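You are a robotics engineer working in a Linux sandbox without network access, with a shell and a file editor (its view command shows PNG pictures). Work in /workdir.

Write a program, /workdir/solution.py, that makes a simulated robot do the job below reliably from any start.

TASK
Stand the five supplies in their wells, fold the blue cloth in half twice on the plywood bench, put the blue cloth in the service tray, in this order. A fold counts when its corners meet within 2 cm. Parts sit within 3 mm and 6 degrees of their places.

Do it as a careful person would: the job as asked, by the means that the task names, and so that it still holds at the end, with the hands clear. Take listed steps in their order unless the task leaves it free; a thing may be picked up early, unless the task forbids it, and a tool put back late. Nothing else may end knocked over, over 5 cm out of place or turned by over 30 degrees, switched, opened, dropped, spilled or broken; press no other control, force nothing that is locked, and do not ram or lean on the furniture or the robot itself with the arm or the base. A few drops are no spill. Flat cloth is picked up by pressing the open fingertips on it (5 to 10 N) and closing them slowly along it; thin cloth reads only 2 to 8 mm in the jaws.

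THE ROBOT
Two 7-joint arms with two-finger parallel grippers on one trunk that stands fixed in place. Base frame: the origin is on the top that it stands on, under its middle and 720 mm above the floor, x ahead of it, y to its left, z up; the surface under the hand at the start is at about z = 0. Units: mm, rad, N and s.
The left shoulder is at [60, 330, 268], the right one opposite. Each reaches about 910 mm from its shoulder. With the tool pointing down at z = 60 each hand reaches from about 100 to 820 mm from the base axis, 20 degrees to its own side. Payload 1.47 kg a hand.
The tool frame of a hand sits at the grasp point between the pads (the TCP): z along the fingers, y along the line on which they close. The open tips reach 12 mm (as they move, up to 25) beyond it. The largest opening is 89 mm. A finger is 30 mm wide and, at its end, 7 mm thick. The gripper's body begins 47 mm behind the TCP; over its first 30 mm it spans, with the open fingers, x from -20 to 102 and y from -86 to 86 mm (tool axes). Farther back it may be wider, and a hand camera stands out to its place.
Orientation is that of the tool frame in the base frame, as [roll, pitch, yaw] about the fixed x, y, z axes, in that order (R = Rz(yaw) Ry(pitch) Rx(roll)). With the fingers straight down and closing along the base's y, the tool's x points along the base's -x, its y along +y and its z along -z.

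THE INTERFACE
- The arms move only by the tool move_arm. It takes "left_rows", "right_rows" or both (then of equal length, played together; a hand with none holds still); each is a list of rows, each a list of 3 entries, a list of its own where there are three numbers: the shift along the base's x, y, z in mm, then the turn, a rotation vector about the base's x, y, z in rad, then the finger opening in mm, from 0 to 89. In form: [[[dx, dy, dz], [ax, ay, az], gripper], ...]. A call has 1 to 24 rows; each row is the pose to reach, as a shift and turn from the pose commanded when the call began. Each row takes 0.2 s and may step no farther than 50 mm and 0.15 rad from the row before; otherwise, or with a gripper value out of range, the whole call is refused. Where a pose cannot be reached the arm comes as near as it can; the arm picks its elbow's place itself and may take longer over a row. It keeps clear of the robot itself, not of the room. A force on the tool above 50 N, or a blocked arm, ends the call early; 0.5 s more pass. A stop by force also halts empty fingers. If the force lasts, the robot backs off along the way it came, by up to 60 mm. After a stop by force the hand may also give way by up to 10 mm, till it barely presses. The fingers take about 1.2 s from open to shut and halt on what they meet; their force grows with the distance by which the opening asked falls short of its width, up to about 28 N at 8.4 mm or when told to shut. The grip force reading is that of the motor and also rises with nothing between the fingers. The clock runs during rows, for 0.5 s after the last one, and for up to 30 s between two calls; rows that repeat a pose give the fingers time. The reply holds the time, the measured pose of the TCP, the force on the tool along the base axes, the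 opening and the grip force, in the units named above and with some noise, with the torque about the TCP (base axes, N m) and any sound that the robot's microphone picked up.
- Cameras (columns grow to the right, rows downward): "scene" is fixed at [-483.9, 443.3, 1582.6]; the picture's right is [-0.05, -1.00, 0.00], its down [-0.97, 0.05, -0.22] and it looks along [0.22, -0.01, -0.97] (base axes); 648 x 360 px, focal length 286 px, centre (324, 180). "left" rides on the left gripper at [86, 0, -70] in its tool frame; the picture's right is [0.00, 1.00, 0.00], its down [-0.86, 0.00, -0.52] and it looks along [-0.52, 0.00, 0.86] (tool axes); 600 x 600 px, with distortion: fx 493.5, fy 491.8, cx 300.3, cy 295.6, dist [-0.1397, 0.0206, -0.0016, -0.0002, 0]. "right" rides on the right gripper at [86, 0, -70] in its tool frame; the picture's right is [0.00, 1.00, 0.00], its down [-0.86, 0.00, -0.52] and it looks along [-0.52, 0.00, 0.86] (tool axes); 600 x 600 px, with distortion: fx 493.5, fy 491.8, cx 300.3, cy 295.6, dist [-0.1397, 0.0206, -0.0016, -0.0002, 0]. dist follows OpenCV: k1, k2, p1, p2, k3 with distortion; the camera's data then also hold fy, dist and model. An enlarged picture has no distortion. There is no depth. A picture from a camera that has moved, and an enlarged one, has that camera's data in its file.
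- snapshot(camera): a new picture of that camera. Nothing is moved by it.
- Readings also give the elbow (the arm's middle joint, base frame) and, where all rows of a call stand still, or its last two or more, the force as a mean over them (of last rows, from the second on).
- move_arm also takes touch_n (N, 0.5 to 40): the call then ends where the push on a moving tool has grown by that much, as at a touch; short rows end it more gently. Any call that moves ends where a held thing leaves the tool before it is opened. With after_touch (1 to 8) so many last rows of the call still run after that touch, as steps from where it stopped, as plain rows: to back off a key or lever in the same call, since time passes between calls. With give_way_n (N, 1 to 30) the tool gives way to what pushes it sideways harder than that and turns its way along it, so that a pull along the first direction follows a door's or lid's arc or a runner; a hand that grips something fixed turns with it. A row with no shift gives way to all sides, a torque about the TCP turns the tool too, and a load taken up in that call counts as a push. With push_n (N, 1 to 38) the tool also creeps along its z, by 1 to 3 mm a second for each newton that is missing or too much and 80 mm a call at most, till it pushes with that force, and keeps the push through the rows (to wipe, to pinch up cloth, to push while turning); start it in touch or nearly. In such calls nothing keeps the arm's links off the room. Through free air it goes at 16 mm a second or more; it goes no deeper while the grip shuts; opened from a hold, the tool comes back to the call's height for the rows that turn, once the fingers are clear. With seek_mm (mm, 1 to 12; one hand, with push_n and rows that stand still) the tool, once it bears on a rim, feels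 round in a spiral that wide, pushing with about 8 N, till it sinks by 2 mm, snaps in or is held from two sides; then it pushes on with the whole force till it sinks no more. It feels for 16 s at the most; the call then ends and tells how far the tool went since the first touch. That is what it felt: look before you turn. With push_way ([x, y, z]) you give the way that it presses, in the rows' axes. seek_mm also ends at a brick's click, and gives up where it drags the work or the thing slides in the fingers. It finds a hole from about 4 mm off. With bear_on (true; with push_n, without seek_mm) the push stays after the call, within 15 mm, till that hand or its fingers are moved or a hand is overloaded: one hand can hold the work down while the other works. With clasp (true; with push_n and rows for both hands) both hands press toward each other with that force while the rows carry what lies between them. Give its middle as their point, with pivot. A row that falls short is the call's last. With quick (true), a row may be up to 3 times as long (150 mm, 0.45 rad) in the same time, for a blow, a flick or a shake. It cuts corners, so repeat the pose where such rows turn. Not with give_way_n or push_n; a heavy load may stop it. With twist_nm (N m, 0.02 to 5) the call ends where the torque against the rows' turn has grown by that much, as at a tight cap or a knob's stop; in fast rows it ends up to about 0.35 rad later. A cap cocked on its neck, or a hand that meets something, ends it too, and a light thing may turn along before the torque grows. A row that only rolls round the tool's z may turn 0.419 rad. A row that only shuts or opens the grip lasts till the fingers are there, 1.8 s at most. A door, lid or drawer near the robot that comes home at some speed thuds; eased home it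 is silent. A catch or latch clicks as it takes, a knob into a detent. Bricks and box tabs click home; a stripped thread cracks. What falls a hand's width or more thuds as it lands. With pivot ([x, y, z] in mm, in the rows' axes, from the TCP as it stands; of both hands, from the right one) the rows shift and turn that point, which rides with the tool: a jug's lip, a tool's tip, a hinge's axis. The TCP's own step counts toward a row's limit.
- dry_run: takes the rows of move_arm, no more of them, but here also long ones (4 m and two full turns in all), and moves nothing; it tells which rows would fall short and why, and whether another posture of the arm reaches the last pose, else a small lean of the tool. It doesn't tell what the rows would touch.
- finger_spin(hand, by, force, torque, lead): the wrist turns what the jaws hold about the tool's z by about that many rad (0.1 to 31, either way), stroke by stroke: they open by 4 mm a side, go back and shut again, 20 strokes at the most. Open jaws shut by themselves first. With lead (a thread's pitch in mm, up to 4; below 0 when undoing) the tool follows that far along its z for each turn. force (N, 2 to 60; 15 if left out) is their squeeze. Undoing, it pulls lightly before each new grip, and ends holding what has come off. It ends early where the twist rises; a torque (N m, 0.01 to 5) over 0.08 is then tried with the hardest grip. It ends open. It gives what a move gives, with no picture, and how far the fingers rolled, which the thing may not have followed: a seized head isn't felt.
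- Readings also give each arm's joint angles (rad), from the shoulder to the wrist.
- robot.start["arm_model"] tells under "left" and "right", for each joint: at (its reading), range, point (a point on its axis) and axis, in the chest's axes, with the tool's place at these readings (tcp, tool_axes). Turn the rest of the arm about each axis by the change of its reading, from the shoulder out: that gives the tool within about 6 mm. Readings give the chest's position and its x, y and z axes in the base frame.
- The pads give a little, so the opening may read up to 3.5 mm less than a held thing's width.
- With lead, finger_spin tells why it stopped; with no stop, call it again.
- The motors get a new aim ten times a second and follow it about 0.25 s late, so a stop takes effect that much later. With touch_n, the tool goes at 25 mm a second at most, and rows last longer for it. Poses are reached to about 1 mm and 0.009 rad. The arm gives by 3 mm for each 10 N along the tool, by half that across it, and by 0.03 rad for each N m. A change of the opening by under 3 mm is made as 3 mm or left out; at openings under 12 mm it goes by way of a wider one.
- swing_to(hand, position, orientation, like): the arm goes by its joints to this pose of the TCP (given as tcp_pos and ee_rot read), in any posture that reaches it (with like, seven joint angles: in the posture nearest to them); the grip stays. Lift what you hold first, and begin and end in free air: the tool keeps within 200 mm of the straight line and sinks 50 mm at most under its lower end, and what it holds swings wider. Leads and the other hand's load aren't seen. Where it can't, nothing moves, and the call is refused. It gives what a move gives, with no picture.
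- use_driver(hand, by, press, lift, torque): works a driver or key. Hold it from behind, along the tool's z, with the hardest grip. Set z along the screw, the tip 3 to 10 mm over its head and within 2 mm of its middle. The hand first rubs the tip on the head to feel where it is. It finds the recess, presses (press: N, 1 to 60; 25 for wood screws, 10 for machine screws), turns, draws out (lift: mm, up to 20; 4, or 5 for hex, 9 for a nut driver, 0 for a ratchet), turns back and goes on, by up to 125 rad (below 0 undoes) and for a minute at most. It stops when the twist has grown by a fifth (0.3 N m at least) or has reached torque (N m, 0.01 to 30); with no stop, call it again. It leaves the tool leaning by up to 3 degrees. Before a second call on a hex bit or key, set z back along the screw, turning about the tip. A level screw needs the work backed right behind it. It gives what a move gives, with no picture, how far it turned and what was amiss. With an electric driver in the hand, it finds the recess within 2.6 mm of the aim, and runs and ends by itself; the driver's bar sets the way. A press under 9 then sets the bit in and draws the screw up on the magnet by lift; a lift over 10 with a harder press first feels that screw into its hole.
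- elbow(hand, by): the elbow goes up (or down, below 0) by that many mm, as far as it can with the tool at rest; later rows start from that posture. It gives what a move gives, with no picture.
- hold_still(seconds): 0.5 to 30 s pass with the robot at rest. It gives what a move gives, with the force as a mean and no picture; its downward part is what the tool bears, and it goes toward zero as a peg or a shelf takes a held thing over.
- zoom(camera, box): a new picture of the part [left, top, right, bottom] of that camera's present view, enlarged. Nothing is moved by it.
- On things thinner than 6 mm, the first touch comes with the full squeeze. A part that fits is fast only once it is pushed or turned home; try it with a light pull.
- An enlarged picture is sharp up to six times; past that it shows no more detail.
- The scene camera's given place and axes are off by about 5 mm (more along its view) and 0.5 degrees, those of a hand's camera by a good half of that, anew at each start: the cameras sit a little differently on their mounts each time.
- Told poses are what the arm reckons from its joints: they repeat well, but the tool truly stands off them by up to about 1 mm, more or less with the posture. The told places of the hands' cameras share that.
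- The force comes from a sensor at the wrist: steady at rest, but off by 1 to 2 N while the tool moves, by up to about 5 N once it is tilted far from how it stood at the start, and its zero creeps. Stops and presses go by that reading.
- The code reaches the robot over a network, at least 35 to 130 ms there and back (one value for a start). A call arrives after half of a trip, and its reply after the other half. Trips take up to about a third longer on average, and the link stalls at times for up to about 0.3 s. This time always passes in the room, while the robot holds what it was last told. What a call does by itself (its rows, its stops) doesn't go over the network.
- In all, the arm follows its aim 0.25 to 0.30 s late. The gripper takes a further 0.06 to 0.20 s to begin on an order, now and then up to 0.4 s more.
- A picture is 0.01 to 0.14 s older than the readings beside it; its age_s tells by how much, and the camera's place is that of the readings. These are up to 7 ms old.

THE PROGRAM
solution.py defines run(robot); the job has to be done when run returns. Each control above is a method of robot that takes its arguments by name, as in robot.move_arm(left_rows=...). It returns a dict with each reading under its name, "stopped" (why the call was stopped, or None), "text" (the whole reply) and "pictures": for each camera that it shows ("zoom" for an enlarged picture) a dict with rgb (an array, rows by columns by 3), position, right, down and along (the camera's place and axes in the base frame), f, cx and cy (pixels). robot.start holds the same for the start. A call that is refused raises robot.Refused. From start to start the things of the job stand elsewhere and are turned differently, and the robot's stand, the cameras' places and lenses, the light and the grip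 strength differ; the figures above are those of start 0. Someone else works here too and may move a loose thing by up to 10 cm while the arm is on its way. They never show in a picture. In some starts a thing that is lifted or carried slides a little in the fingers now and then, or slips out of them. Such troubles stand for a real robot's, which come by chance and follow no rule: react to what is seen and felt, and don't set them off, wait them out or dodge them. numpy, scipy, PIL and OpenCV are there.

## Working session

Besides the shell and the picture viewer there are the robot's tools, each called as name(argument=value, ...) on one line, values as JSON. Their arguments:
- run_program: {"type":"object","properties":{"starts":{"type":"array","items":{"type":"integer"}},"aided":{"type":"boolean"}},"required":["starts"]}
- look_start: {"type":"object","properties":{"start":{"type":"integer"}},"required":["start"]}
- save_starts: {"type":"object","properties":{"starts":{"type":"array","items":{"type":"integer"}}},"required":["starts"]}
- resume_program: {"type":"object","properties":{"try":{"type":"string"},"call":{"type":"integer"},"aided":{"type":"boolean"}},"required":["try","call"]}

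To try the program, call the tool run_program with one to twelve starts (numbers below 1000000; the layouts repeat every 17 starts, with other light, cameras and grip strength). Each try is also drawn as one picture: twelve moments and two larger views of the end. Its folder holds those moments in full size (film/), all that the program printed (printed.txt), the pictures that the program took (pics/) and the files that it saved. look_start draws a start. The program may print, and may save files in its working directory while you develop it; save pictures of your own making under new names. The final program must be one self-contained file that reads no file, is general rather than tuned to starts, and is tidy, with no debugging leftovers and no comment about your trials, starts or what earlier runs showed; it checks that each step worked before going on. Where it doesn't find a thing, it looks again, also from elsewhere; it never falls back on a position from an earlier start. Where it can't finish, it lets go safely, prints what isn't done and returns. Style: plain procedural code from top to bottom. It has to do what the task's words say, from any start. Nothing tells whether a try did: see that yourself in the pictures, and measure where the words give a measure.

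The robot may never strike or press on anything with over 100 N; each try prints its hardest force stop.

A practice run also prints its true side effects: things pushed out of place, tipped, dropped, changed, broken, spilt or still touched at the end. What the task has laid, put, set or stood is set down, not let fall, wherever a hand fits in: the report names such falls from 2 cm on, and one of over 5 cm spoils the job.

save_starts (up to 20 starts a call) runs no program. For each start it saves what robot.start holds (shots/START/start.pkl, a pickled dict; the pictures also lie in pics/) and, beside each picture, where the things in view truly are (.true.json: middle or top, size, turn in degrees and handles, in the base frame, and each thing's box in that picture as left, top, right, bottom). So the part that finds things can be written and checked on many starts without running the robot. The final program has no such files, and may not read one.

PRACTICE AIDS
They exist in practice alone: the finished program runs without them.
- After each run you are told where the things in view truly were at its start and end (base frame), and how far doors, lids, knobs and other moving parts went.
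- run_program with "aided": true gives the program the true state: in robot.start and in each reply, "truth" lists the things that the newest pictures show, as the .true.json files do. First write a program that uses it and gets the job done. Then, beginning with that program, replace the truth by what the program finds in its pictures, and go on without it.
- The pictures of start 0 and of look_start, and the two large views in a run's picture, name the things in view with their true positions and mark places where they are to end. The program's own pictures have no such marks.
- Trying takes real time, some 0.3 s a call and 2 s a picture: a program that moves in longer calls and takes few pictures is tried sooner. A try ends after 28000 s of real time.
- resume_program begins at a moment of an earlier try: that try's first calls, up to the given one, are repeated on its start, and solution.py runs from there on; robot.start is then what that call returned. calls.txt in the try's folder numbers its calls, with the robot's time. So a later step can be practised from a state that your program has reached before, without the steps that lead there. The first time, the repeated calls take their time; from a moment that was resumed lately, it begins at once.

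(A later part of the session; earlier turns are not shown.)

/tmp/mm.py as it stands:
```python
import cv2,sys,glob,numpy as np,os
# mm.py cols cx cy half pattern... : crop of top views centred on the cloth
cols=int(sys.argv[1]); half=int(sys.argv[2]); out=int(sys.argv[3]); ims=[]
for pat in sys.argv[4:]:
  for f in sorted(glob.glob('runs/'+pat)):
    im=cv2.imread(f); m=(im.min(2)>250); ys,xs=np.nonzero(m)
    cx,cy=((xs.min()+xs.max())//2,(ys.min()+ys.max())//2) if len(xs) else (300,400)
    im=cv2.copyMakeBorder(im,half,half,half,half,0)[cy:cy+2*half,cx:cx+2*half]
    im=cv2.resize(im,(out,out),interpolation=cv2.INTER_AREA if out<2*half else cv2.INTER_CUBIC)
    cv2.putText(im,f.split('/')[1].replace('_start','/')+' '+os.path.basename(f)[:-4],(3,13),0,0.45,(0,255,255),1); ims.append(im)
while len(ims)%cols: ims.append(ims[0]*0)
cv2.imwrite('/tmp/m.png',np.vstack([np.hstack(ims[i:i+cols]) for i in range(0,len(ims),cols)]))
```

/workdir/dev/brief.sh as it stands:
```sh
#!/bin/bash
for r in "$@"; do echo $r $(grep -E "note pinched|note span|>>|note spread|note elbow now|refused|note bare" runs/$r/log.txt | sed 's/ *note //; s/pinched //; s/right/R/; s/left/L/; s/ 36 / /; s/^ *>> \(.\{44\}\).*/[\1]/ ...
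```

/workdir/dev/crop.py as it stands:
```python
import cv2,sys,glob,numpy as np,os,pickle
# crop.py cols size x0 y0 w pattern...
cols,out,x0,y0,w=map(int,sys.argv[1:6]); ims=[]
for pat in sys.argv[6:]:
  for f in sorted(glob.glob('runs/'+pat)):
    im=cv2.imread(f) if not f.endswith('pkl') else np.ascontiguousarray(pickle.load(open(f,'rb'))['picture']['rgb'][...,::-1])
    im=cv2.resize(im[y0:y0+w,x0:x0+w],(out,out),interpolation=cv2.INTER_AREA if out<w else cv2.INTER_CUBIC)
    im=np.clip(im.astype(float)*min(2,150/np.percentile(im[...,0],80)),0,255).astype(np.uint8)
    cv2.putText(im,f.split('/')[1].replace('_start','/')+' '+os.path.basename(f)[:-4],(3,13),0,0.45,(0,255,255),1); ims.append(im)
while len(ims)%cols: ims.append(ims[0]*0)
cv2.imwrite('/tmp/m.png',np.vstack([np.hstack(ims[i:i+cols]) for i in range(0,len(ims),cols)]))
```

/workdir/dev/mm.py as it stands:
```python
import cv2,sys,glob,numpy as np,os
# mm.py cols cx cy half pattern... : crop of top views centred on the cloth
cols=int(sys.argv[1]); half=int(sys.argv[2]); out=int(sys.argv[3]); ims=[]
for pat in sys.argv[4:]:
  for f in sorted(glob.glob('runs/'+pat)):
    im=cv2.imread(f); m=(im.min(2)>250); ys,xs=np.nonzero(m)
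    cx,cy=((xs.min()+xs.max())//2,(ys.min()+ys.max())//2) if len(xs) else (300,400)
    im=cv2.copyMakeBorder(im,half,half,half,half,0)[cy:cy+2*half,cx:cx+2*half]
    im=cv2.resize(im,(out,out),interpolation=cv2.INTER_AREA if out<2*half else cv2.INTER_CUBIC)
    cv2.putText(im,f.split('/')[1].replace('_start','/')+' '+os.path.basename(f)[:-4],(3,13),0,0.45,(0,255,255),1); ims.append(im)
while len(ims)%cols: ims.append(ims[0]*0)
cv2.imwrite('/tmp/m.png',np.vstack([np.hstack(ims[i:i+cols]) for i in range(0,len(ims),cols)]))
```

run_program(starts=[84,85,86,87,88,89,90,91,92,93,94,95], aided=true)

```text
start 84: the program ran to its end; ended at 350 s after 167 calls; force stops 0; side effects: none; picture: runs/108_start84/film.png
truly, at the start (base frame, mm): contact spray can middle [105.0, 81.0, 62.0], turned 27.0 degrees; flux bottle middle [42.0, 166.0, 16.0], turned -135.0 degrees; paste jar middle [122.0, -2.0, 36.0], turned 180.0 degrees; blue cloth middle [528.0, -562.0, 21.0], its own corners [[617.0, -645.0, 7.0], [604.0, -563.0, 1.0], [470.0, -484.0, 1.0], [511.0, -646.0, 1.0]], 21% lying open; plywood bench top [99.0, -184.0, 0.0], turned 135.0 degrees; service tray top [335.0, -117.0, 4.0], turned 135.0 degrees; service tray middle [311.0, -141.0, 15.0], turned 135.0 degrees; supplies mat middle [170.0, 71.0, 6.0], turned 135.0 degrees
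truly, at the end (base frame, mm): contact spray can middle [105.0, 81.0, 62.0], turned 27.0 degrees; glue tube middle [288.0, 50.0, 42.0], turned 33.0 degrees; paste jar middle [122.0, -2.0, 36.0], turned 180.0 degrees; blue cloth middle [336.0, -126.0, 9.0], its own corners [[443.0, -156.0, 8.0], [440.0, -129.0, 28.0], [450.0, -147.0, 8.0], [448.0, -148.0, 7.0]], 26% lying open; plywood bench top [99.0, -184.0, 0.0], turned 135.0 degrees; service tray top [335.0, -117.0, 4.0], turned 135.0 degrees; service tray middle [311.0, -141.0, 15.0], turned 135.0 degrees; supplies mat middle [170.0, 71.0, 6.0], turned 135.0 degrees
stowed True

start 85: the program ran to its end; ended at 411 s after 187 calls; force stops 0; side effects: none; picture: runs/108_start85/film.png
truly, at the start (base frame, mm): contact spray can middle [162.0, -55.0, 62.0], turned 104.0 degrees; flux bottle middle [249.0, 13.0, 47.0], turned -58.0 degrees; solder tube middle [131.0, 18.0, 47.0], turned -116.0 degrees; glue tube middle [242.0, 77.0, 42.0], turned 148.0 degrees; paste jar middle [175.0, 136.0, 36.0], turned -151.0 degrees; blue cloth middle [616.0, -557.0, 20.0], its own corners [[680.0, -662.0, 4.0], [686.0, -559.0, 2.0], [576.0, -476.0, 1.0], [577.0, -641.0, 5.0]], 24% lying open; service tray top [370.0, -153.0, 4.0], turned 135.0 degrees; service tray middle [346.0, -177.0, 15.0], turned 135.0 degrees; supplies mat middle [203.0, 25.0, 6.0], turned 136.0 degrees
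truly, at the end (base frame, mm): contact spray can middle [162.0, -55.0, 62.0], turned 104.0 degrees; flux bottle middle [249.0, 13.0, 47.0], turned -58.0 degrees; solder tube middle [131.0, 18.0, 47.0], turned -116.0 degrees; glue tube middle [242.0, 77.0, 42.0], turned 148.0 degrees; paste jar middle [175.0, 136.0, 36.0], turned -151.0 degrees; blue cloth middle [625.0, -353.0, 15.0], its own corners [[524.0, -324.0, 6.0], [620.0, -425.0, 5.0], [683.0, -314.0, 1.0], [596.0, -389.0, 1.0]], 19% lying open; service tray top [371.0, -153.0, 4.0], turned 135.0 degrees; service tray middle [346.0, -177.0, 15.0], turned 135.0 degrees; supplies mat middle [203.0, 25.0, 6.0], turned 136.0 degrees
stowed False

start 86: the program ran to its end; ended at 436 s after 196 calls; force stops 0; side effects: none; picture: runs/108_start86/film.png
truly, at the start (base frame, mm): contact spray can middle [99.0, 173.0, 62.0], turned 23.0 degrees; flux bottle middle [139.0, 110.0, 47.0], turned 151.0 degrees; glue tube middle [10.0, 170.0, 10.0], turned 43.0 degrees; paste jar middle [194.0, 144.0, 36.0], turned -33.0 degrees; blue cloth middle [483.0, -496.0, 21.0], its own corners [[532.0, -598.0, 8.0], [553.0, -506.0, 1.0], [461.0, -428.0, 1.0], [420.0, -587.0, 9.0]], 22% lying open; plywood bench top [64.0, -149.0, 0.0], turned 135.0 degrees; service tray top [300.0, -82.0, 4.0], turned 135.0 degrees; service tray middle [276.0, -106.0, 15.0], turned 135.0 degrees; supplies mat middle [134.0, 106.0, 6.0], turned 135.0 degrees
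truly, at the end (base frame, mm): contact spray can middle [99.0, 173.0, 62.0], turned 23.0 degrees; flux bottle middle [139.0, 110.0, 47.0], turned 151.0 degrees; glue tube middle [10.0, 170.0, 10.0], turned 43.0 degrees; paste jar middle [194.0, 144.0, 36.0], turned -33.0 degrees; blue cloth middle [580.0, -302.0, 17.0], its own corners [[465.0, -245.0, 1.0], [592.0, -340.0, 5.0], [607.0, -355.0, 1.0], [517.0, -274.0, 1.0]], 19% lying open; plywood bench top [64.0, -149.0, 0.0], turned 135.0 degrees; service tray top [300.0, -82.0, 4.0], turned 135.0 degrees; service tray middle [276.0, -106.0, 15.0], turned 135.0 degrees; supplies mat middle [134.0, 106.0, 6.0], turned 135.0 degrees
stowed False

start 87: the program ran to its end; ended at 378 s after 180 calls; force stops 0; side effects: none; picture: runs/108_start87/film.png
truly, at the start (base frame, mm): contact spray can middle [147.0, -28.0, 62.0], turned -109.0 degrees; flux bottle middle [65.0, 171.0, 16.0], turned 45.0 degrees; glue tube middle [120.0, 214.0, 10.0], turned 40.0 degrees; paste jar middle [124.0, 49.0, 36.0], turned 52.0 degrees; blue cloth middle [532.0, -486.0, 24.0], its own corners [[607.0, -559.0, 3.0], [600.0, -480.0, 1.0], [505.0, -403.0, 2.0], [486.0, -577.0, 1.0]], 19% lying open; plywood bench top [99.0, -184.0, 0.0], turned 135.0 degrees; service tray top [335.0, -117.0, 4.0], turned 135.0 degrees; service tray middle [311.0, -141.0, 15.0], turned 135.0 degrees; supplies mat middle [170.0, 71.0, 6.0], turned 135.0 degrees
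truly, at the end (base frame, mm): contact spray can middle [147.0, -28.0, 62.0], turned -109.0 degrees; flux bottle middle [65.0, 171.0, 16.0], turned 45.0 degrees; solder tube middle [249.0, 184.0, 12.0], turned -36.0 degrees; glue tube middle [120.0, 214.0, 10.0], turned 40.0 degrees; paste jar middle [124.0, 49.0, 36.0], turned 52.0 degrees; blue cloth middle [585.0, -335.0, 16.0], its own corners [[555.0, -291.0, 1.0], [542.0, -325.0, 10.0], [585.0, -413.0, 4.0], [618.0, -357.0, 1.0]], 19% lying open; plywood bench top [99.0, -184.0, 0.0], turned 135.0 degrees; service tray top [335.0, -117.0, 4.0], turned 135.0 degrees; service tray middle [311.0, -141.0, 15.0], turned 135.0 degrees; supplies mat middle [170.0, 71.0, 6.0], turned 135.0 degrees
stowed False

start 88: the program ran to its end; ended at 413 s after 160 calls; force stops 0; side effects: none; picture: runs/108_start88/film.png
truly, at the start (base frame, mm): contact spray can middle [182.0, -20.0, 62.0], turned 41.0 degrees; flux bottle middle [325.0, 113.0, 16.0], turned 134.0 degrees; paste jar middle [181.0, 157.0, 36.0], turned 10.0 degrees; blue cloth middle [650.0, -525.0, 22.0], its own corners [[656.0, -648.0, 17.0], [724.0, -587.0, 17.0], [642.0, -451.0, 2.0], [537.0, -532.0, 1.0]], 21% lying open; service tray top [370.0, -153.0, 4.0], turned 135.0 degrees; service tray middle [346.0, -177.0, 15.0], turned 135.0 degrees; supplies mat middle [184.0, 44.0, 6.0], turned 134.0 degrees
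truly, at the end (base frame, mm): contact spray can middle [182.0, -20.0, 62.0], turned 41.0 degrees; blue cloth middle [579.0, -365.0, 6.0], its own corners [[793.0, -348.0, 6.0], [570.0, -562.0, 11.0], [494.0, -411.0, 21.0], [577.0, -180.0, 13.0]], 68% lying open; service tray top [370.0, -153.0, 4.0], turned 135.0 degrees; supplies mat middle [184.0, 44.0, 6.0], turned 134.0 degrees
late

start 89: the program ran to its end; ended at 416 s after 166 calls; force stops 0; side effects: none; picture: runs/108_start89/film.png
truly, at the start (base frame, mm): contact spray can middle [235.0, 30.0, 62.0], turned 41.0 degrees; flux bottle middle [128.0, -6.0, 47.0], turned 164.0 degrees; solder tube middle [314.0, 61.0, 47.0], turned -116.0 degrees; glue tube middle [131.0, -85.0, 10.0], turned 129.0 degrees; paste jar middle [188.0, 87.0, 36.0], turned 138.0 degrees; blue cloth middle [640.0, -556.0, 21.0], its own corners [[640.0, -674.0, 1.0], [713.0, -604.0, 1.0], [637.0, -485.0, 1.0], [590.0, -624.0, 6.0]], 21% lying open; plywood bench top [134.0, -219.0, 0.0], turned 135.0 degrees; service tray top [370.0, -153.0, 4.0], turned 135.0 degrees; service tray middle [346.0, -177.0, 15.0], turned 135.0 degrees; supplies mat middle [176.0, 69.0, 6.0], turned 131.0 degrees
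truly, at the end (base frame, mm): contact spray can middle [235.0, 30.0, 62.0], turned 41.0 degrees; flux bottle middle [128.0, -6.0, 47.0], turned 164.0 degrees; solder tube middle [314.0, 61.0, 47.0], turned -116.0 degrees; glue tube middle [131.0, -85.0, 10.0], turned 129.0 degrees; paste jar middle [188.0, 87.0, 36.0], turned 138.0 degrees; blue cloth middle [618.0, -365.0, 3.0], its own corners [[622.0, -592.0, 3.0], [845.0, -367.0, 4.0], [606.0, -140.0, 1.0], [403.0, -356.0, 1.0]], 91% lying open; plywood bench top [134.0, -219.0, 0.0], turned 135.0 degrees; service tray top [370.0, -153.0, 4.0], turned 135.0 degrees; supplies mat middle [176.0, 69.0, 6.0], turned 131.0 degrees
late

start 90: the program ran to its end; ended at 421 s after 190 calls; force stops 0; side effects: none; picture: runs/108_start90/film.png
truly, at the start (base frame, mm): contact spray can middle [87.0, -57.0, 19.0], turned 140.0 degrees; flux bottle middle [132.0, 176.0, 47.0], turned 153.0 degrees; paste jar middle [249.0, 142.0, 36.0], turned -78.0 degrees; blue cloth middle [589.0, -484.0, 22.0], its own corners [[658.0, -576.0, 10.0], [662.0, -492.0, 1.0], [576.0, -359.0, 2.0], [535.0, -576.0, 1.0]], 23% lying open; plywood bench top [99.0, -184.0, 0.0], turned 135.0 degrees; service tray top [335.0, -117.0, 4.0], turned 135.0 degrees; service tray middle [311.0, -141.0, 15.0], turned 135.0 degrees; supplies mat middle [183.0, 85.0, 6.0], turned 141.0 degrees
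truly, at the end (base frame, mm): contact spray can middle [87.0, -57.0, 19.0], turned 140.0 degrees; flux bottle middle [132.0, 176.0, 47.0], turned 153.0 degrees; paste jar middle [249.0, 142.0, 36.0], turned -78.0 degrees; blue cloth middle [585.0, -306.0, 16.0], its own corners [[569.0, -261.0, 1.0], [508.0, -317.0, 1.0], [535.0, -248.0, 5.0], [529.0, -324.0, 2.0]], 20% lying open; plywood bench top [99.0, -184.0, 0.0], turned 135.0 degrees; service tray top [335.0, -117.0, 4.0], turned 135.0 degrees; service tray middle [311.0, -141.0, 15.0], turned 135.0 degrees; supplies mat middle [183.0, 85.0, 6.0], turned 141.0 degrees
stowed False

start 91: the program ran to its end; ended at 425 s after 183 calls; force stops 0; side effects: screen cloth is still touched; picture: runs/108_start91/film.png
truly, at the start (base frame, mm): contact spray can middle [184.0, 59.0, 62.0], turned 41.0 degrees; flux bottle middle [196.0, -39.0, 47.0], turned -137.0 degrees; paste jar middle [240.0, 6.0, 36.0], turned -123.0 degrees; blue cloth middle [583.0, -537.0, 22.0], its own corners [[600.0, -658.0, 1.0], [649.0, -555.0, 1.0], [581.0, -459.0, 1.0], [526.0, -615.0, 2.0]], 22% lying open; plywood bench top [134.0, -219.0, 0.0], turned 135.0 degrees; service tray top [370.0, -153.0, 4.0], turned 135.0 degrees; service tray middle [346.0, -177.0, 15.0], turned 135.0 degrees; supplies mat middle [198.0, 42.0, 6.0], turned 134.0 degrees
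truly, at the end (base frame, mm): contact spray can middle [184.0, 59.0, 62.0], turned 41.0 degrees; flux bottle middle [196.0, -39.0, 47.0], turned -137.0 degrees; paste jar middle [240.0, 6.0, 36.0], turned -123.0 degrees; blue cloth middle [620.0, -378.0, 6.0], its own corners [[830.0, -383.0, 24.0], [630.0, -600.0, 1.0], [423.0, -399.0, 1.0], [607.0, -168.0, 26.0]], 84% lying open; plywood bench top [134.0, -219.0, 0.0], turned 135.0 degrees; service tray top [370.0, -153.0, 4.0], turned 135.0 degrees; service tray middle [346.0, -177.0, 15.0], turned 135.0 degrees
late

start 92: the program ran to its end; ended at 340 s after 158 calls; force stops 0; side effects: none; picture: runs/108_start92/film.png
truly, at the start (base frame, mm): contact spray can middle [141.0, -39.0, 62.0], turned -34.0 degrees; paste jar middle [233.0, 48.0, 36.0], turned 19.0 degrees; blue cloth middle [528.0, -497.0, 20.0], its own corners [[628.0, -580.0, 9.0], [605.0, -502.0, 1.0], [489.0, -401.0, 1.0], [509.0, -561.0, 26.0]], 24% lying open; plywood bench top [99.0, -184.0, 0.0], turned 135.0 degrees; service tray top [335.0, -117.0, 4.0], turned 135.0 degrees; service tray middle [311.0, -141.0, 15.0], turned 135.0 degrees
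truly, at the end (base frame, mm): contact spray can middle [141.0, -39.0, 62.0], turned -34.0 degrees; solder tube middle [122.0, 40.0, 47.0], turned 132.0 degrees; paste jar middle [233.0, 48.0, 36.0], turned 19.0 degrees; blue cloth middle [335.0, -126.0, 9.0], its own corners [[439.0, -164.0, 5.0], [433.0, -127.0, 22.0], [449.0, -137.0, 9.0], [446.0, -140.0, 6.0]], 26% lying open; service tray top [335.0, -117.0, 4.0], turned 135.0 degrees; service tray middle [311.0, -141.0, 15.0], turned 135.0 degrees; supplies mat middle [163.0, 76.0, 6.0], turned 132.0 degrees
stowed True

start 93: the program ran to its end; ended at 439 s after 171 calls; force stops 0; side effects: screen cloth is still touched; picture: runs/108_start93/film.png
truly, at the start (base frame, mm): contact spray can middle [76.0, 152.0, 19.0], turned -132.0 degrees; flux bottle middle [118.0, 45.0, 47.0], turned 135.0 degrees; solder tube middle [151.0, -103.0, 12.0], turned 139.0 degrees; paste jar middle [273.0, 175.0, 22.0], turned -47.0 degrees; blue cloth middle [590.0, -598.0, 21.0], its own corners [[658.0, -687.0, 8.0], [667.0, -590.0, 1.0], [561.0, -501.0, 1.0], [540.0, -690.0, 1.0]], 20% lying open; plywood bench top [134.0, -219.0, 0.0], turned 135.0 degrees; service tray top [370.0, -153.0, 4.0], turned 135.0 degrees; service tray middle [346.0, -177.0, 15.0], turned 135.0 degrees; supplies mat middle [205.0, 35.0, 6.0], turned 135.0 degrees
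truly, at the end (base frame, mm): contact spray can middle [76.0, 152.0, 19.0], turned -132.0 degrees; flux bottle middle [118.0, 45.0, 47.0], turned 135.0 degrees; solder tube middle [151.0, -103.0, 12.0], turned 139.0 degrees; blue cloth middle [571.0, -372.0, 9.0], its own corners [[476.0, -371.0, 10.0], [679.0, -281.0, 1.0], [582.0, -575.0, 7.0], [673.0, -270.0, 6.0]], 34% lying open; plywood bench top [134.0, -219.0, 0.0], turned 135.0 degrees; service tray top [370.0, -153.0, 4.0], turned 135.0 degrees; service tray middle [346.0, -177.0, 15.0], turned 135.0 degrees
late

start 94: the program ran to its end; ended at 413 s after 175 calls; force stops 0; side effects: screen cloth is still touched; picture: runs/108_start94/film.png
truly, at the start (base frame, mm): contact spray can middle [290.0, 58.0, 62.0], turned -96.0 degrees; flux bottle middle [159.0, -37.0, 47.0], turned -71.0 degrees; paste jar middle [198.0, 58.0, 36.0], turned 125.0 degrees; blue cloth middle [648.0, -522.0, 22.0], its own corners [[683.0, -641.0, 5.0], [724.0, -525.0, 1.0], [661.0, -422.0, 1.0], [553.0, -574.0, 1.0]], 21% lying open; plywood bench top [134.0, -219.0, 0.0], turned 135.0 degrees; service tray top [370.0, -153.0, 4.0], turned 135.0 degrees; service tray middle [346.0, -177.0, 15.0], turned 135.0 degrees; supplies mat middle [203.0, 56.0, 6.0], turned 124.0 degrees
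truly, at the end (base frame, mm): contact spray can middle [290.0, 58.0, 62.0], turned -96.0 degrees; flux bottle middle [159.0, -37.0, 47.0], turned -71.0 degrees; paste jar middle [198.0, 58.0, 36.0], turned 125.0 degrees; blue cloth middle [629.0, -368.0, 8.0], its own corners [[414.0, -350.0, 13.0], [629.0, -168.0, 22.0], [813.0, -318.0, 1.0], [647.0, -575.0, 7.0]], 75% lying open; plywood bench top [134.0, -219.0, 0.0], turned 135.0 degrees; service tray top [370.0, -153.0, 4.0], turned 135.0 degrees; service tray middle [346.0, -177.0, 15.0], turned 135.0 degrees
late

start 95: the program ran to its end; ended at 450 s after 189 calls; force stops 0; side effects: none; picture: runs/108_start95/film.png
truly, at the start (base frame, mm): contact spray can middle [208.0, 76.0, 62.0], turned 38.0 degrees; flux bottle middle [143.0, 117.0, 47.0], turned -117.0 degrees; solder tube middle [121.0, -48.0, 12.0], turned 123.0 degrees; paste jar middle [297.0, 72.0, 36.0], turned -89.0 degrees; blue cloth middle [633.0, -511.0, 19.0], its own corners [[647.0, -644.0, 1.0], [702.0, -546.0, 2.0], [656.0, -405.0, 1.0], [554.0, -566.0, 1.0]], 27% lying open; plywood bench top [134.0, -219.0, 0.0], turned 135.0 degrees; service tray top [370.0, -153.0, 4.0], turned 135.0 degrees; service tray middle [346.0, -177.0, 15.0], turned 135.0 degrees; supplies mat middle [210.0, 62.0, 6.0], turned 123.0 degrees
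truly, at the end (base frame, mm): contact spray can middle [208.0, 76.0, 62.0], turned 38.0 degrees; flux bottle middle [143.0, 117.0, 47.0], turned -117.0 degrees; solder tube middle [121.0, -48.0, 12.0], turned 123.0 degrees; paste jar middle [297.0, 72.0, 36.0], turned -89.0 degrees; blue cloth middle [618.0, -382.0, 17.0], its own corners [[633.0, -374.0, 34.0], [635.0, -425.0, 14.0], [733.0, -441.0, 9.0], [675.0, -351.0, 1.0]], 16% lying open; plywood bench top [134.0, -219.0, 0.0], turned 135.0 degrees; service tray top [370.0, -153.0, 4.0], turned 135.0 degrees; supplies mat middle [210.0, 62.0, 6.0], turned 123.0 degrees
late
```

```bash
cd /workdir; python3 dev/errs.py $(ls runs | grep ^108); dev/brief.sh $(ls runs | grep ^108); grep -E "note (in tray|misfit|corner)" runs/108_*/log.txt | cut -c6-150
```

```text
108   84
    196 rawstr L( 27,-31, 21) R(-10,-13,  7)  46  [335 167 337 165.] [0,2,1,1] 56365
    220 strip  L(  9, -9, 16) R( -6,-19,  4)  20  [335 166 337 164.] [1,1,0,1] 56120  [167 338 167 332.] [1,1,2,1] 56126
    276 rawsqu TL( -6, -6, 20) BL(  0,  2,  3) BR( -0, -2,  2) TR(  2,-16,  2) max  22 flat  17  [170 172 168 169.] [3,1,2,4] 28918
    289 square TL( -2, -6, 21) BL(  0,  2,  3) BR( -0, -2,  1) TR(  4,-16,  2) max  22 flat  17  [169 170 169 170.] [3,1,1,3] 28954
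    304 ready  TL( -3, -5, 21) BL(  1,  1,  3) BR( -1, -1,  1) TR(  2,-14,  2) max  22 flat  16
    334 tray   TL( -7, -8, 28) BL(  1,  0,  9) BR( -1, -0,  7) TR(  2, -8,  8) max  23 flat  11
    350 tray   TL(-20,  7, 28) BL(  0,  1,  8) BR( -0, -1,  7) TR(  2,-10,  8) max  34 flat  28
108   85
    225 rawstr L(  3,-19,  2) R(  1,-17,  1)  19  [339 166 336 166.] [5,3,2,1] 56172
    247 strip  L(  3,-18,  2) R(  2,-15,  2)  18  [339 166 337 166.] [6,2,2,0] 56208  [166 337 168 338.] [3,2,1,6] 56178
    303 rawsqu TL( -5,  4,  3) BL( -1,  1,  2) BR(  1, -1,  1) TR(  1,-10,  1) max  15 flat  15  [170 173 169 170.] [5,2,2,3] 28962
    316 square TL( -3,  4,  2) BL( -1,  2,  2) BR(  1, -2,  1) TR(  1,-10,  1) max  14 flat  14  [170 172 168 170.] [4,2,2,3] 28904
    331 ready  TL( -3,  4,  3) BL( -1,  1,  2) BR(  1, -1,  1) TR(  1, -9,  1) max  14 flat  14
    360 tray   TL( -3,  2, 14) BL(  0,  2, 12) BR(  0, -2, 12) TR(  0, -6, 11) max   9 flat   9
    372 tray   TL(-28, 37,  5) BL( -5, 11,  5) BR(  5,-11, 11) TR(  5,-15, 11) max  62 flat  62
108   86
    264 rawstr L(  4,-11,  5) R( -1,-20, 16)  26  [337 170 340 170.] [5,2,2,1] 57224
    285 strip  L(  4, -9,  4) R(  1,-14,  9)  17  [340 166 339 169.] [5,2,2,1] 57080  [167 340 170 336.] [1,1,1,6] 57070
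    337 rawsqu TL( -6, -1, 12) BL(  0,  1,  3) BR( -0, -1,  2) TR( -0,-11,  1) max  16 flat  12  [171 174 171 173.] [2,2,3,3] 29556
    350 square TL( -4, -1,  9) BL(  0,  1,  3) BR( -0, -1,  2) TR( -2,-10,  1) max  12 flat  11  [171 173 171 173.] [3,3,3,3] 29494
    364 ready  TL( -4, -1, 10) BL(  1,  1,  3) BR( -1, -1,  2) TR( -2,-11,  1) max  13 flat  11
    392 tray   TL( -4, -2, 18) BL(  0,  2, 18) BR(  0, -2, 13) TR(  0, -6,  8) max  13 flat   8
    404 tray   TL(-29, 36,  9) BL( -2,  7,  8) BR(  2, -7, 12) TR(  2,-14,  7) max  59 flat  59
108   87
    186 rawstr L( 19,-24, 23) R(  2,-11,  1)  38  [338 165 337 164.] [7,2,3,2] 55960
    208 strip  L( 11, -3, 14) R(  2, -7,  2)  18  [339 165 337 163.] [6,2,3,1] 55900  [165 339 166 335.] [1,2,1,7] 55960
    263 rawsqu TL(-10, -5, 18) BL(  0,  1,  5) BR( -0, -1,  3) TR(  0, -8,  1) max  20 flat  13  [168 173 170 170.] [2,2,2,5] 28934
    276 square TL( -9, -4, 19) BL(  0,  1,  5) BR(  0, -1,  3) TR(  2, -8,  1) max  21 flat  12  [169 171 170 171.] [3,5,2,4] 28842
    290 ready  TL( -9, -3, 19) BL(  0,  1,  5) BR( -0, -1,  3) TR(  1, -7,  1) max  21 flat  10
    319 tray   TL(-14, -5, 27) BL( -0,  1,  9) BR(  0, -1,  8) TR(  0, -5,  5) max  27 flat  16
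    334 tray   TL(-28, 16, 25) BL( -6, 10,  6) BR(  6,-10, 13) TR(  8,-16,  8) max  52 flat  49
    346 tray   TL(-42, 30, 21) BL( -6, 10,  6) BR(  6,-10, 13) TR(  8,-16,  9) max  69 flat  68
108   88
108   89
108   90
    219 rawstr L( 28,-28, 32) R( -3, -1,  2)  51  [333 166 342 166.] [3,0,1,2] 56584
    241 strip  L( 27,-22, 30) R(  0,  0,  2)  46  [338 164 342 167.] [1,1,1,2] 56881  [164 341 168 336.] [0,1,2,1] 56632
    302 rawsqu TL(-11,-11, 31) BL(  1,  1,  2) BR( -1, -1,  1) TR(  3, -9,  1) max  34 flat  17  [169 175 171 171.] [2,1,2,5] 29376
    314 square TL( -8,-11, 32) BL(  2,  1,  2) BR( -2, -1,  1) TR(  4, -9,  1) max  34 flat  16  [170 173 172 171.] [3,7,1,4] 29192
    329 ready  TL(-11,-11, 32) BL(  1,  1,  2) BR( -1, -1,  1) TR(  2, -8,  1) max  34 flat  17
    358 tray   TL(-21,-12, 39) BL(  1,  1,  7) BR( -1, -1,  5) TR(  0, -8,  5) max  41 flat  25
    373 tray   TL(-36, 14, 40) BL( -2,  4,  5) BR(  2, -4,  5) TR(  6,-18,  5) max  63 flat  53
    389 tray   TL(-40, 29, 30) BL( -2,  4,  5) BR(  2, -4,  5) TR(  6,-18,  5) max  71 flat  66
108   91
108   92
    180 rawstr L( 15,-18, 14) R( -3,-10, 13)  27  [331 163 340 164.] [3,1,3,1] 55402
    203 strip  L( 15,-13, 15) R(  0, -3,  9)  25  [336 165 341 166.] [2,3,2,2] 55901  [163 340 165 333.] [2,1,9,1] 55339
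    266 rawsqu TL(-10,-16, 21) BL(  2,  0,  5) BR( -2, -0,  1) TR(  8,-13,  1) max  27 flat  20  [169 174 166 175.] [5,1,2,1] 29212
    279 square TL( -8,-14, 21) BL(  2,  1,  4) BR( -2, -1,  1) TR(  8,-14,  1) max  25 flat  18  [170 172 168 174.] [8,23,2,1] 2856
    294 ready  TL( -8,-15, 20) BL(  2, -0,  4) BR( -2,  0,  1) TR(  8,-13,  1) max  25 flat  18
    324 tray   TL(-14,-12, 25) BL(  2, -1, 10) BR( -2,  1,  5) TR(  6,-14,  5) max  28 flat  20
    339 tray   TL(-18, -3, 22) BL(  0,  2,  9) BR(  0, -2,  6) TR( 12,-24,  5) max  41 flat  37
108   93
108   94
108   95
108_start84 <185 0.2>;<185 0.2>;R 36.0 4.0;L 36.0 2.3;s350;<412 0.4>;R 36.0 2.7;s255;<333 0.89>;<332 0.94>;<333 0.95>;bare L 0.0 1.7;bare R 0.0 3.1;napkin 4.8 4.4;
108_start85 <165 0.21>;<165 0.21>;R 36.0 2.8;L 36.0 2.1;s358;<332 0.46>;R 36.0 2.8;s249;<272 0.44>;R 36.0 3.5;R 20.0 2.1;s220;<332 0.91>;bare L 0.0 2.4;bare R 0.0 2.4;napkin 3.5 4.5;R 36.0 2.1;
108_start86 <160 0.21>;<160 0.21>;R 36.0 2.9;L 36.0 2.9;s376;<327 0.46>;R 36.0 4.1;[stopped in row 2 (R hand): the held thing L ];R 20.0 0.7;[stopped in row 2 (R hand): the held thing L ];R 20.0 0.0;R 20.0 1.2;R 24.0 1.9;s186;<339 0.9>;<338 0.94>;bare L 0.0 2.4;bare R 0.0 2.4;napkin 4.3 4.3;REF[280.6 131.2 104. ;R 36.0 2.4;
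108_start87 <189 0.18>;<189 0.18>;R 36.0 4.0;L 36.0 2.8;s330;<249 0.46>;R 36.0 2.5;s263;<331 0.87>;<330 0.92>;<332 0.95>;bare L 0.0 2.5;bare R 0.0 2.5;napkin 3.7 3.1;R 36.0 1.9;
108_start88 <208 0.2>;<208 0.2>;R 36.0 4.7;L 36.0 2.1;s314;<368 0.38>;R 36.0 2.3;s284;<290 0.39>;R 36.0 1.6;R 36.0 1.3;R 36.0 1.6;<368 0.41>;<368 0.41>;R 20.0 0.0;R 20.0 2.1;<187 0.15>;<187 0.15>;R 36.0 3.9;L 36.0 2.9;s203;<189 0.23>;R 36.0 2.9;s210;<226 0.32>;R 36.0 0.0;R 36.0 2.3;s209;
108_start89 <187 0.19>;<187 0.19>;R 36.0 4.4;L 36.0 3.2;s351;<344 0.39>;R 36.0 3.2;s369;<327 0.4>;R 36.0 3.9;R 20.0 2.8;s346;[stopped in row 20 (R hand): the held thing L];<107 0.12>;<107 0.12>;R 20.0 1.2;R 20.0 1.6;R 20.0 1.6;R 24.0 3.7;R 18.0 0.0;<170 0.15>;<170 0.15>;R 36.0 5.5;L 36.0 1.6;L 36.0 2.1;s218;<233 0.37>;R 36.0 3.2;s255;<333 0.84>;
108_start90 <259 0.22>;<259 0.22>;R 36.0 4.0;L 36.0 1.9;s354;<413 0.41>;R 36.0 1.6;R 36.0 1.9;s248;<332 0.86>;<330 0.9>;<333 0.91>;bare L 0.0 2.8;bare R 0.0 2.8;napkin 3.7 4.0;R 36.0 3.1;
108_start91 <169 0.22>;<169 0.22>;R 36.0 3.7;L 36.0 2.8;s362;<362 0.47>;R 36.0 2.3;s257;<290 0.74>;<290 0.77>;<290 0.77>;bare L 0.0 2.1;bare R 0.0 2.3;<291 0.67>;<291 0.67>;[stopped in row 2 (R hand): the held thing L ];R 20.0 0.0;R 20.0 1.6;R 20.0 0.0;[stopped in row 2 (R hand): the held thing L ];R 24.0 0.5;[stopped in row 2 (R hand): the held thing L ];R 18.0 0.0;<290 0.66>;<290 0.66>;R 36.0 2.1;[stopped in row 2 (L hand): the held thing le];L 36.0 0.0;L 36.0 2.1;s365;<362 0.48>;R 36.0 2.3;s266;<335 0.87>;<334 0.91>;
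108_start92 <264 0.23>;<264 0.23>;R 36.0 3.2;L 36.0 2.9;s366;<424 0.39>;R 36.0 2.5;s262;<332 0.9>;<332 0.92>;bare L 0.0 2.5;bare R 0.0 2.5;napkin 3.2 4.3;
108_start93 <126 0.17>;<126 0.17>;R 36.0 3.5;L 36.0 2.9;s338;<324 0.42>;R 36.0 0.0;[stopped in row 2 (R hand): the held thing L ];R 36.0 0.0;R 36.0 1.3;<327 0.45>;<327 0.45>;R 20.0 2.4;<150 0.15>;<150 0.15>;R 36.0 4.0;L 36.0 3.2;s156;<270 0.29>;R 36.0 3.5;R 20.0 0.3;R 20.0 0.3;R 20.0 2.4;s199;<291 0.29>;R 36.0 3.5;[stopped in row 2 (R hand): the held thing L ];R 20.0 0.3;[stopped in row 2 (R hand): the held thing L ];R 20.0 0.3;R 20.0 3.2;s220;
108_start94 <168 0.2>;<168 0.2>;R 36.0 2.8;L 36.0 2.8;s361;<413 0.44>;R 36.0 2.3;s250;<285 0.78>;<285 0.82>;<285 0.82>;bare L 0.0 2.3;bare R 0.0 2.8;<290 0.67>;<290 0.67>;[stopped in row 2 (R hand): the held thing L ];R 20.0 0.7;R 20.0 1.2;R 20.0 0.0;R 24.0 1.2;[stopped in row 2 (R hand): the held thing L ];R 18.0 0.7;<287 0.65>;<287 0.65>;R 36.0 3.2;L 36.0 3.2;s383;<405 0.42>;R 36.0 2.8;s254;<294 0.79>;<294 0.82>;<294 0.82>;
108_start95 <174 0.25>;<174 0.25>;R 36.0 3.5;L 36.0 10.5;s309;<366 0.37>;R 36.0 3.2;s262;<255 0.29>;R 36.0 4.0;R 20.0 1.5;R 20.0 2.0;[stopped in row 15 (R hand): the held thing L];<191 0.21>;<191 0.21>;R 20.0 2.0;<106 0.16>;<106 0.16>;R 36.0 2.8;L 36.0 2.8;s375;<315 0.44>;R 36.0 3.2;s262;<293 0.79>;<293 0.81>;<293 0.81>;bare L 0.0 3.2;bare R 0.0 2.8;<286 0.67>;<286 0.67>;[stopped in row 2 (R hand): the held thing L ];R 20.0 0.8;R 20.0 1.5;R 20.0 2.0;
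108_start84/log.txt:   note misfit strip 1.5
108_start84/log.txt:   note misfit square 2.5
108_start84/log.txt:   note corner 3.6
108_start84/log.txt:   note in tray [[106.0, 56.0], [-60.0, 87.0], [-91.0, -82.0], [70.0, -114.0]] [169. 172. 164. 173.] [2, 1, 4, 4]
108_start84/log.txt:   note in tray [[107.0, 67.0], [-65.0, 87.0], [-90.0, -86.0], [74.0, -99.0]] [173. 175. 165. 169.] [8, 1, 6, 2]
108_start85/log.txt:   note misfit strip 6.3
108_start85/log.txt:   note misfit square 4.4
108_start85/log.txt:   note corner 4.5
108_start85/log.txt:   note in tray [[123.0, 28.0], [-39.0, 87.0], [-96.0, -76.0], [58.0, -133.0]] [172. 173. 165. 174.] [3, 2, 2, 9]
108_start85/log.txt:   note in tray [[135.0, 69.0], [-67.0, 89.0], [-94.0, -81.0], [68.0, -109.0]] [203. 172. 164. 189.] [34, 1, 5, 1]
108_start86/log.txt:   note misfit strip 5.3
108_start86/log.txt:   note misfit square 5.5
108_start86/log.txt:   note corner 4.1
108_start86/log.txt:   note in tray [[122.0, 30.0], [-40.0, 87.0], [-96.0, -77.0], [57.0, -131.0]] [172. 174. 163. 174.] [2, 1, 4, 5]
108_start86/log.txt:   note in tray [[133.0, 69.0], [-66.0, 90.0], [-94.0, -83.0], [67.0, -104.0]] [200. 175. 162. 186.] [32, 2, 8, 2]
108_start87/log.txt:   note misfit strip 5.7
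108_start87/log.txt:   note misfit square 3.2
108_start87/log.txt:   note corner 4.3
108_start87/log.txt:   note in tray [[114.0, 42.0], [-48.0, 90.0], [-92.0, -76.0], [65.0, -124.0]] [169. 172. 164. 173.] [1, 3, 3, 5]
108_start87/log.txt:   note in tray [[118.0, 57.0], [-69.0, 88.0], [-90.0, -82.0], [72.0, -104.0]] [190. 171. 164. 167.] [16, 1, 6, 1]
108_start87/log.txt:   note in tray [[122.0, 68.0], [-81.0, 89.0], [-88.0, -81.0], [75.0, -98.0]] [203. 170. 163. 172.] [24, 1, 5, 1]
108_start90/log.txt:   note misfit strip 6.0
108_start90/log.txt:   note misfit square 5.1
108_start90/log.txt:   note corner 4.0
108_start90/log.txt:   note in tray [[120.0, 37.0], [-45.0, 90.0], [-94.0, -78.0], [57.0, -124.0]] [173. 175. 158. 173.] [3, 2, 5, 4]
108_start90/log.txt:   note in tray [[123.0, 48.0], [-60.0, 90.0], [-92.0, -85.0], [68.0, -99.0]] [188. 178. 160. 156.] [13, 1, 9, 3]
108_start90/log.txt:   note in tray [[119.0, 70.0], [-74.0, 91.0], [-88.0, -85.0], [68.0, -96.0]] [194. 177. 156. 174.] [20, 4, 8, 0]
108_start92/log.txt:   note misfit strip 4.9
108_start92/log.txt:   note misfit square 7.8
108_start92/log.txt:   note corner 3.6
108_start92/log.txt:   note in tray [[110.0, 54.0], [-63.0, 87.0], [-94.0, -82.0], [63.0, -119.0]] [176. 172. 161. 179.] [9, 3, 1, 1]
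108_start92/log.txt:   note in tray [[112.0, 66.0], [-74.0, 89.0], [-93.0, -84.0], [67.0, -103.0]] [187. 173. 161. 175.] [19, 1, 3, 2]
```

```bash
cd /workdir; python3 dev/mm.py 4 190 400 '108_start8[47]/K*strip.png' '108_start9[02]/K*strip.png' '108_start8[56]/K*strip.png'; cp /tmp/m.png /tmp/m1.png;  python3 dev/crop.py 3 400 100 100 400 '108_*/K*near.pkl'; for s in 84 85 86 87 90 92; do echo "== $s"; grep -E "note ahead|CLOTH (bare|ahead|placed|rawstrip)" runs/108_start$s/log.txt | tail -7 | cut -c1-130; done
```

```text
== 84
   CLOTH bare 171 [[851, 295, 38], [555, 296, 40], [508, 32, 3], [839, 13, 5]] [296, 271, 331, 284, 433, 403] 0.86 49.0
   note ahead left [498. 278.] [497.2 280.8] 2.6
   CLOTH ahead 182 [[827, 136, 143], [530, 124, 138], [499, 280, 1], [833, 281, 1]] [297, 210, 334, 203, 385, 367] 0.54 152.0
   note ahead right [832. 281.] [830.4 284.5] 3.6
   CLOTH ahead 182 [[826, 136, 143], [530, 124, 138], [499, 280, 1], [833, 281, 1]] [296, 210, 334, 204, 384, 367] 0.54 152.0
   CLOTH placed 187 [[824, 265, 16], [527, 251, 18], [499, 293, 3], [834, 291, 1]] [297, 53, 335, 31, 327, 310] 0.51 27.0
   CLOTH rawstrip 196 [[824, 278, 8], [525, 263, 23], [498, 294, 2], [834, 291, 1]] [300, 46, 336, 18, 326, 311] 0.52 23.0
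== 85
   CLOTH bare 199 [[503, 284, 27], [545, 47, 26], [856, 29, 5], [829, 326, 28]] [240, 312, 299, 329, 436, 398] 0.83 41.0
   note ahead left [531. 284.] [528.9 286.5] 3.2
   CLOTH ahead 210 [[535, 150, 122], [532, 284, 1], [864, 283, 1], [861, 149, 131]] [181, 332, 186, 326, 375, 378] 0.53 150.0
   note ahead right [862. 281.] [863.  282.8] 2.0
   CLOTH ahead 210 [[535, 150, 122], [532, 284, 1], [864, 283, 1], [861, 150, 131]] [181, 332, 186, 327, 375, 379] 0.53 150.0
   CLOTH placed 214 [[535, 274, 3], [534, 292, 1], [865, 293, 2], [865, 269, 3]] [19, 331, 24, 330, 330, 332] 0.51 18.0
   CLOTH rawstrip 225 [[535, 272, 3], [532, 291, 1], [865, 293, 2], [866, 276, 3]] [19, 332, 17, 332, 331, 334] 0.51 17.0
== 86
   CLOTH bare 240 [[480, 308, 35], [514, 22, 11], [839, 46, 1], [805, 331, 39]] [289, 326, 290, 325, 446, 425] 0.86 48.0
   note ahead left [500. 288.] [500.4 289.6] 0.9
   CLOTH ahead 249 [[503, 144, 131], [505, 287, 2], [839, 283, 1], [832, 139, 141]] [192, 334, 201, 328, 385, 385] 0.54 151.0
   note ahead right [839. 283.] [839.  285.2] 2.2
   CLOTH ahead 249 [[503, 144, 131], [505, 287, 2], [839, 283, 1], [832, 139, 141]] [192, 334, 201, 328, 385, 385] 0.54 151.0
   CLOTH placed 254 [[512, 283, 10], [505, 296, 2], [839, 288, 1], [834, 262, 13]] [17, 334, 29, 322, 327, 331] 0.5 21.0
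   CLOTH rawstrip 264 [[509, 293, 8], [505, 304, 3], [838, 306, 1], [837, 286, 17]] [13, 333, 26, 328, 329, 333] 0.5 17.0
== 87
   CLOTH bare 162 [[856, 305, 28], [542, 307, 58], [524, 25, 11], [844, 15, 7]] [315, 287, 320, 292, 435, 423] 0.87 58.0
   note ahead left [508. 284.] [506.  286.8] 3.4
   CLOTH ahead 173 [[839, 144, 134], [522, 133, 146], [508, 283, 1], [838, 276, 1]] [317, 209, 330, 188, 383, 376] 0.53 153.0
   note ahead right [835. 276.] [835.5 276.3] 0.6
   CLOTH ahead 173 [[839, 144, 134], [522, 133, 146], [508, 283, 1], [838, 276, 1]] [317, 209, 330, 188, 383, 376] 0.53 153.0
   CLOTH placed 177 [[842, 261, 4], [526, 263, 22], [510, 292, 1], [839, 281, 1]] [317, 39, 330, 20, 334, 314] 0.5 26.0
   CLOTH rawstrip 186 [[841, 271, 2], [528, 267, 24], [509, 291, 1], [839, 282, 1]] [314, 38, 330, 11, 332, 313] 0.51 24.0
== 90
   CLOTH bare 193 [[849, 288, 38], [543, 305, 60], [507, 32, 9], [815, 57, 1]] [307, 281, 309, 237, 428, 373] 0.81 60.0
   note ahead left [512. 267.] [510.6 270.2] 3.3
   CLOTH ahead 205 [[827, 139, 143], [528, 122, 149], [513, 275, 1], [840, 245, 22]] [300, 213, 329, 161, 371, 358] 0.51 152.0
   note ahead right [839. 260.] [848.3 259.1] 6.6
   CLOTH ahead 205 [[827, 139, 143], [528, 122, 149], [513, 275, 1], [840, 245, 22]] [300, 213, 329, 161, 371, 358] 0.51 152.0
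   CLOTH placed 209 [[840, 240, 16], [539, 240, 31], [514, 276, 1], [839, 249, 22]] [302, 53, 326, 10, 328, 300] 0.5 31.0
   CLOTH rawstrip 219 [[841, 260, 17], [542, 248, 33], [514, 276, 1], [844, 261, 15]] [299, 51, 330, 4, 328, 302] 0.51 33.0
== 92
   CLOTH bare 154 [[843, 301, 35], [538, 305, 38], [532, 26, 11], [848, 35, 3]] [305, 280, 316, 269, 415, 412] 0.84 41.0
   note ahead left [490. 264.] [485.4 266.2] 5.1
   CLOTH ahead 165 [[824, 127, 134], [519, 140, 140], [488, 264, 1], [817, 288, 7]] [306, 189, 330, 205, 387, 358] 0.52 144.0
   note ahead right [813. 291.] [812.4 291.5] 0.7
   CLOTH ahead 165 [[824, 127, 134], [519, 140, 140], [488, 264, 1], [817, 288, 7]] [306, 189, 330, 205, 387, 358] 0.52 144.0
   CLOTH placed 169 [[808, 256, 13], [503, 247, 16], [488, 270, 1], [817, 296, 7]] [304, 31, 331, 41, 320, 318] 0.5 18.0
   CLOTH rawstrip 180 [[814, 286, 19], [503, 252, 15], [488, 270, 1], [817, 296, 6]] [313, 27, 330, 17, 327, 317] 0.5 19.0
```

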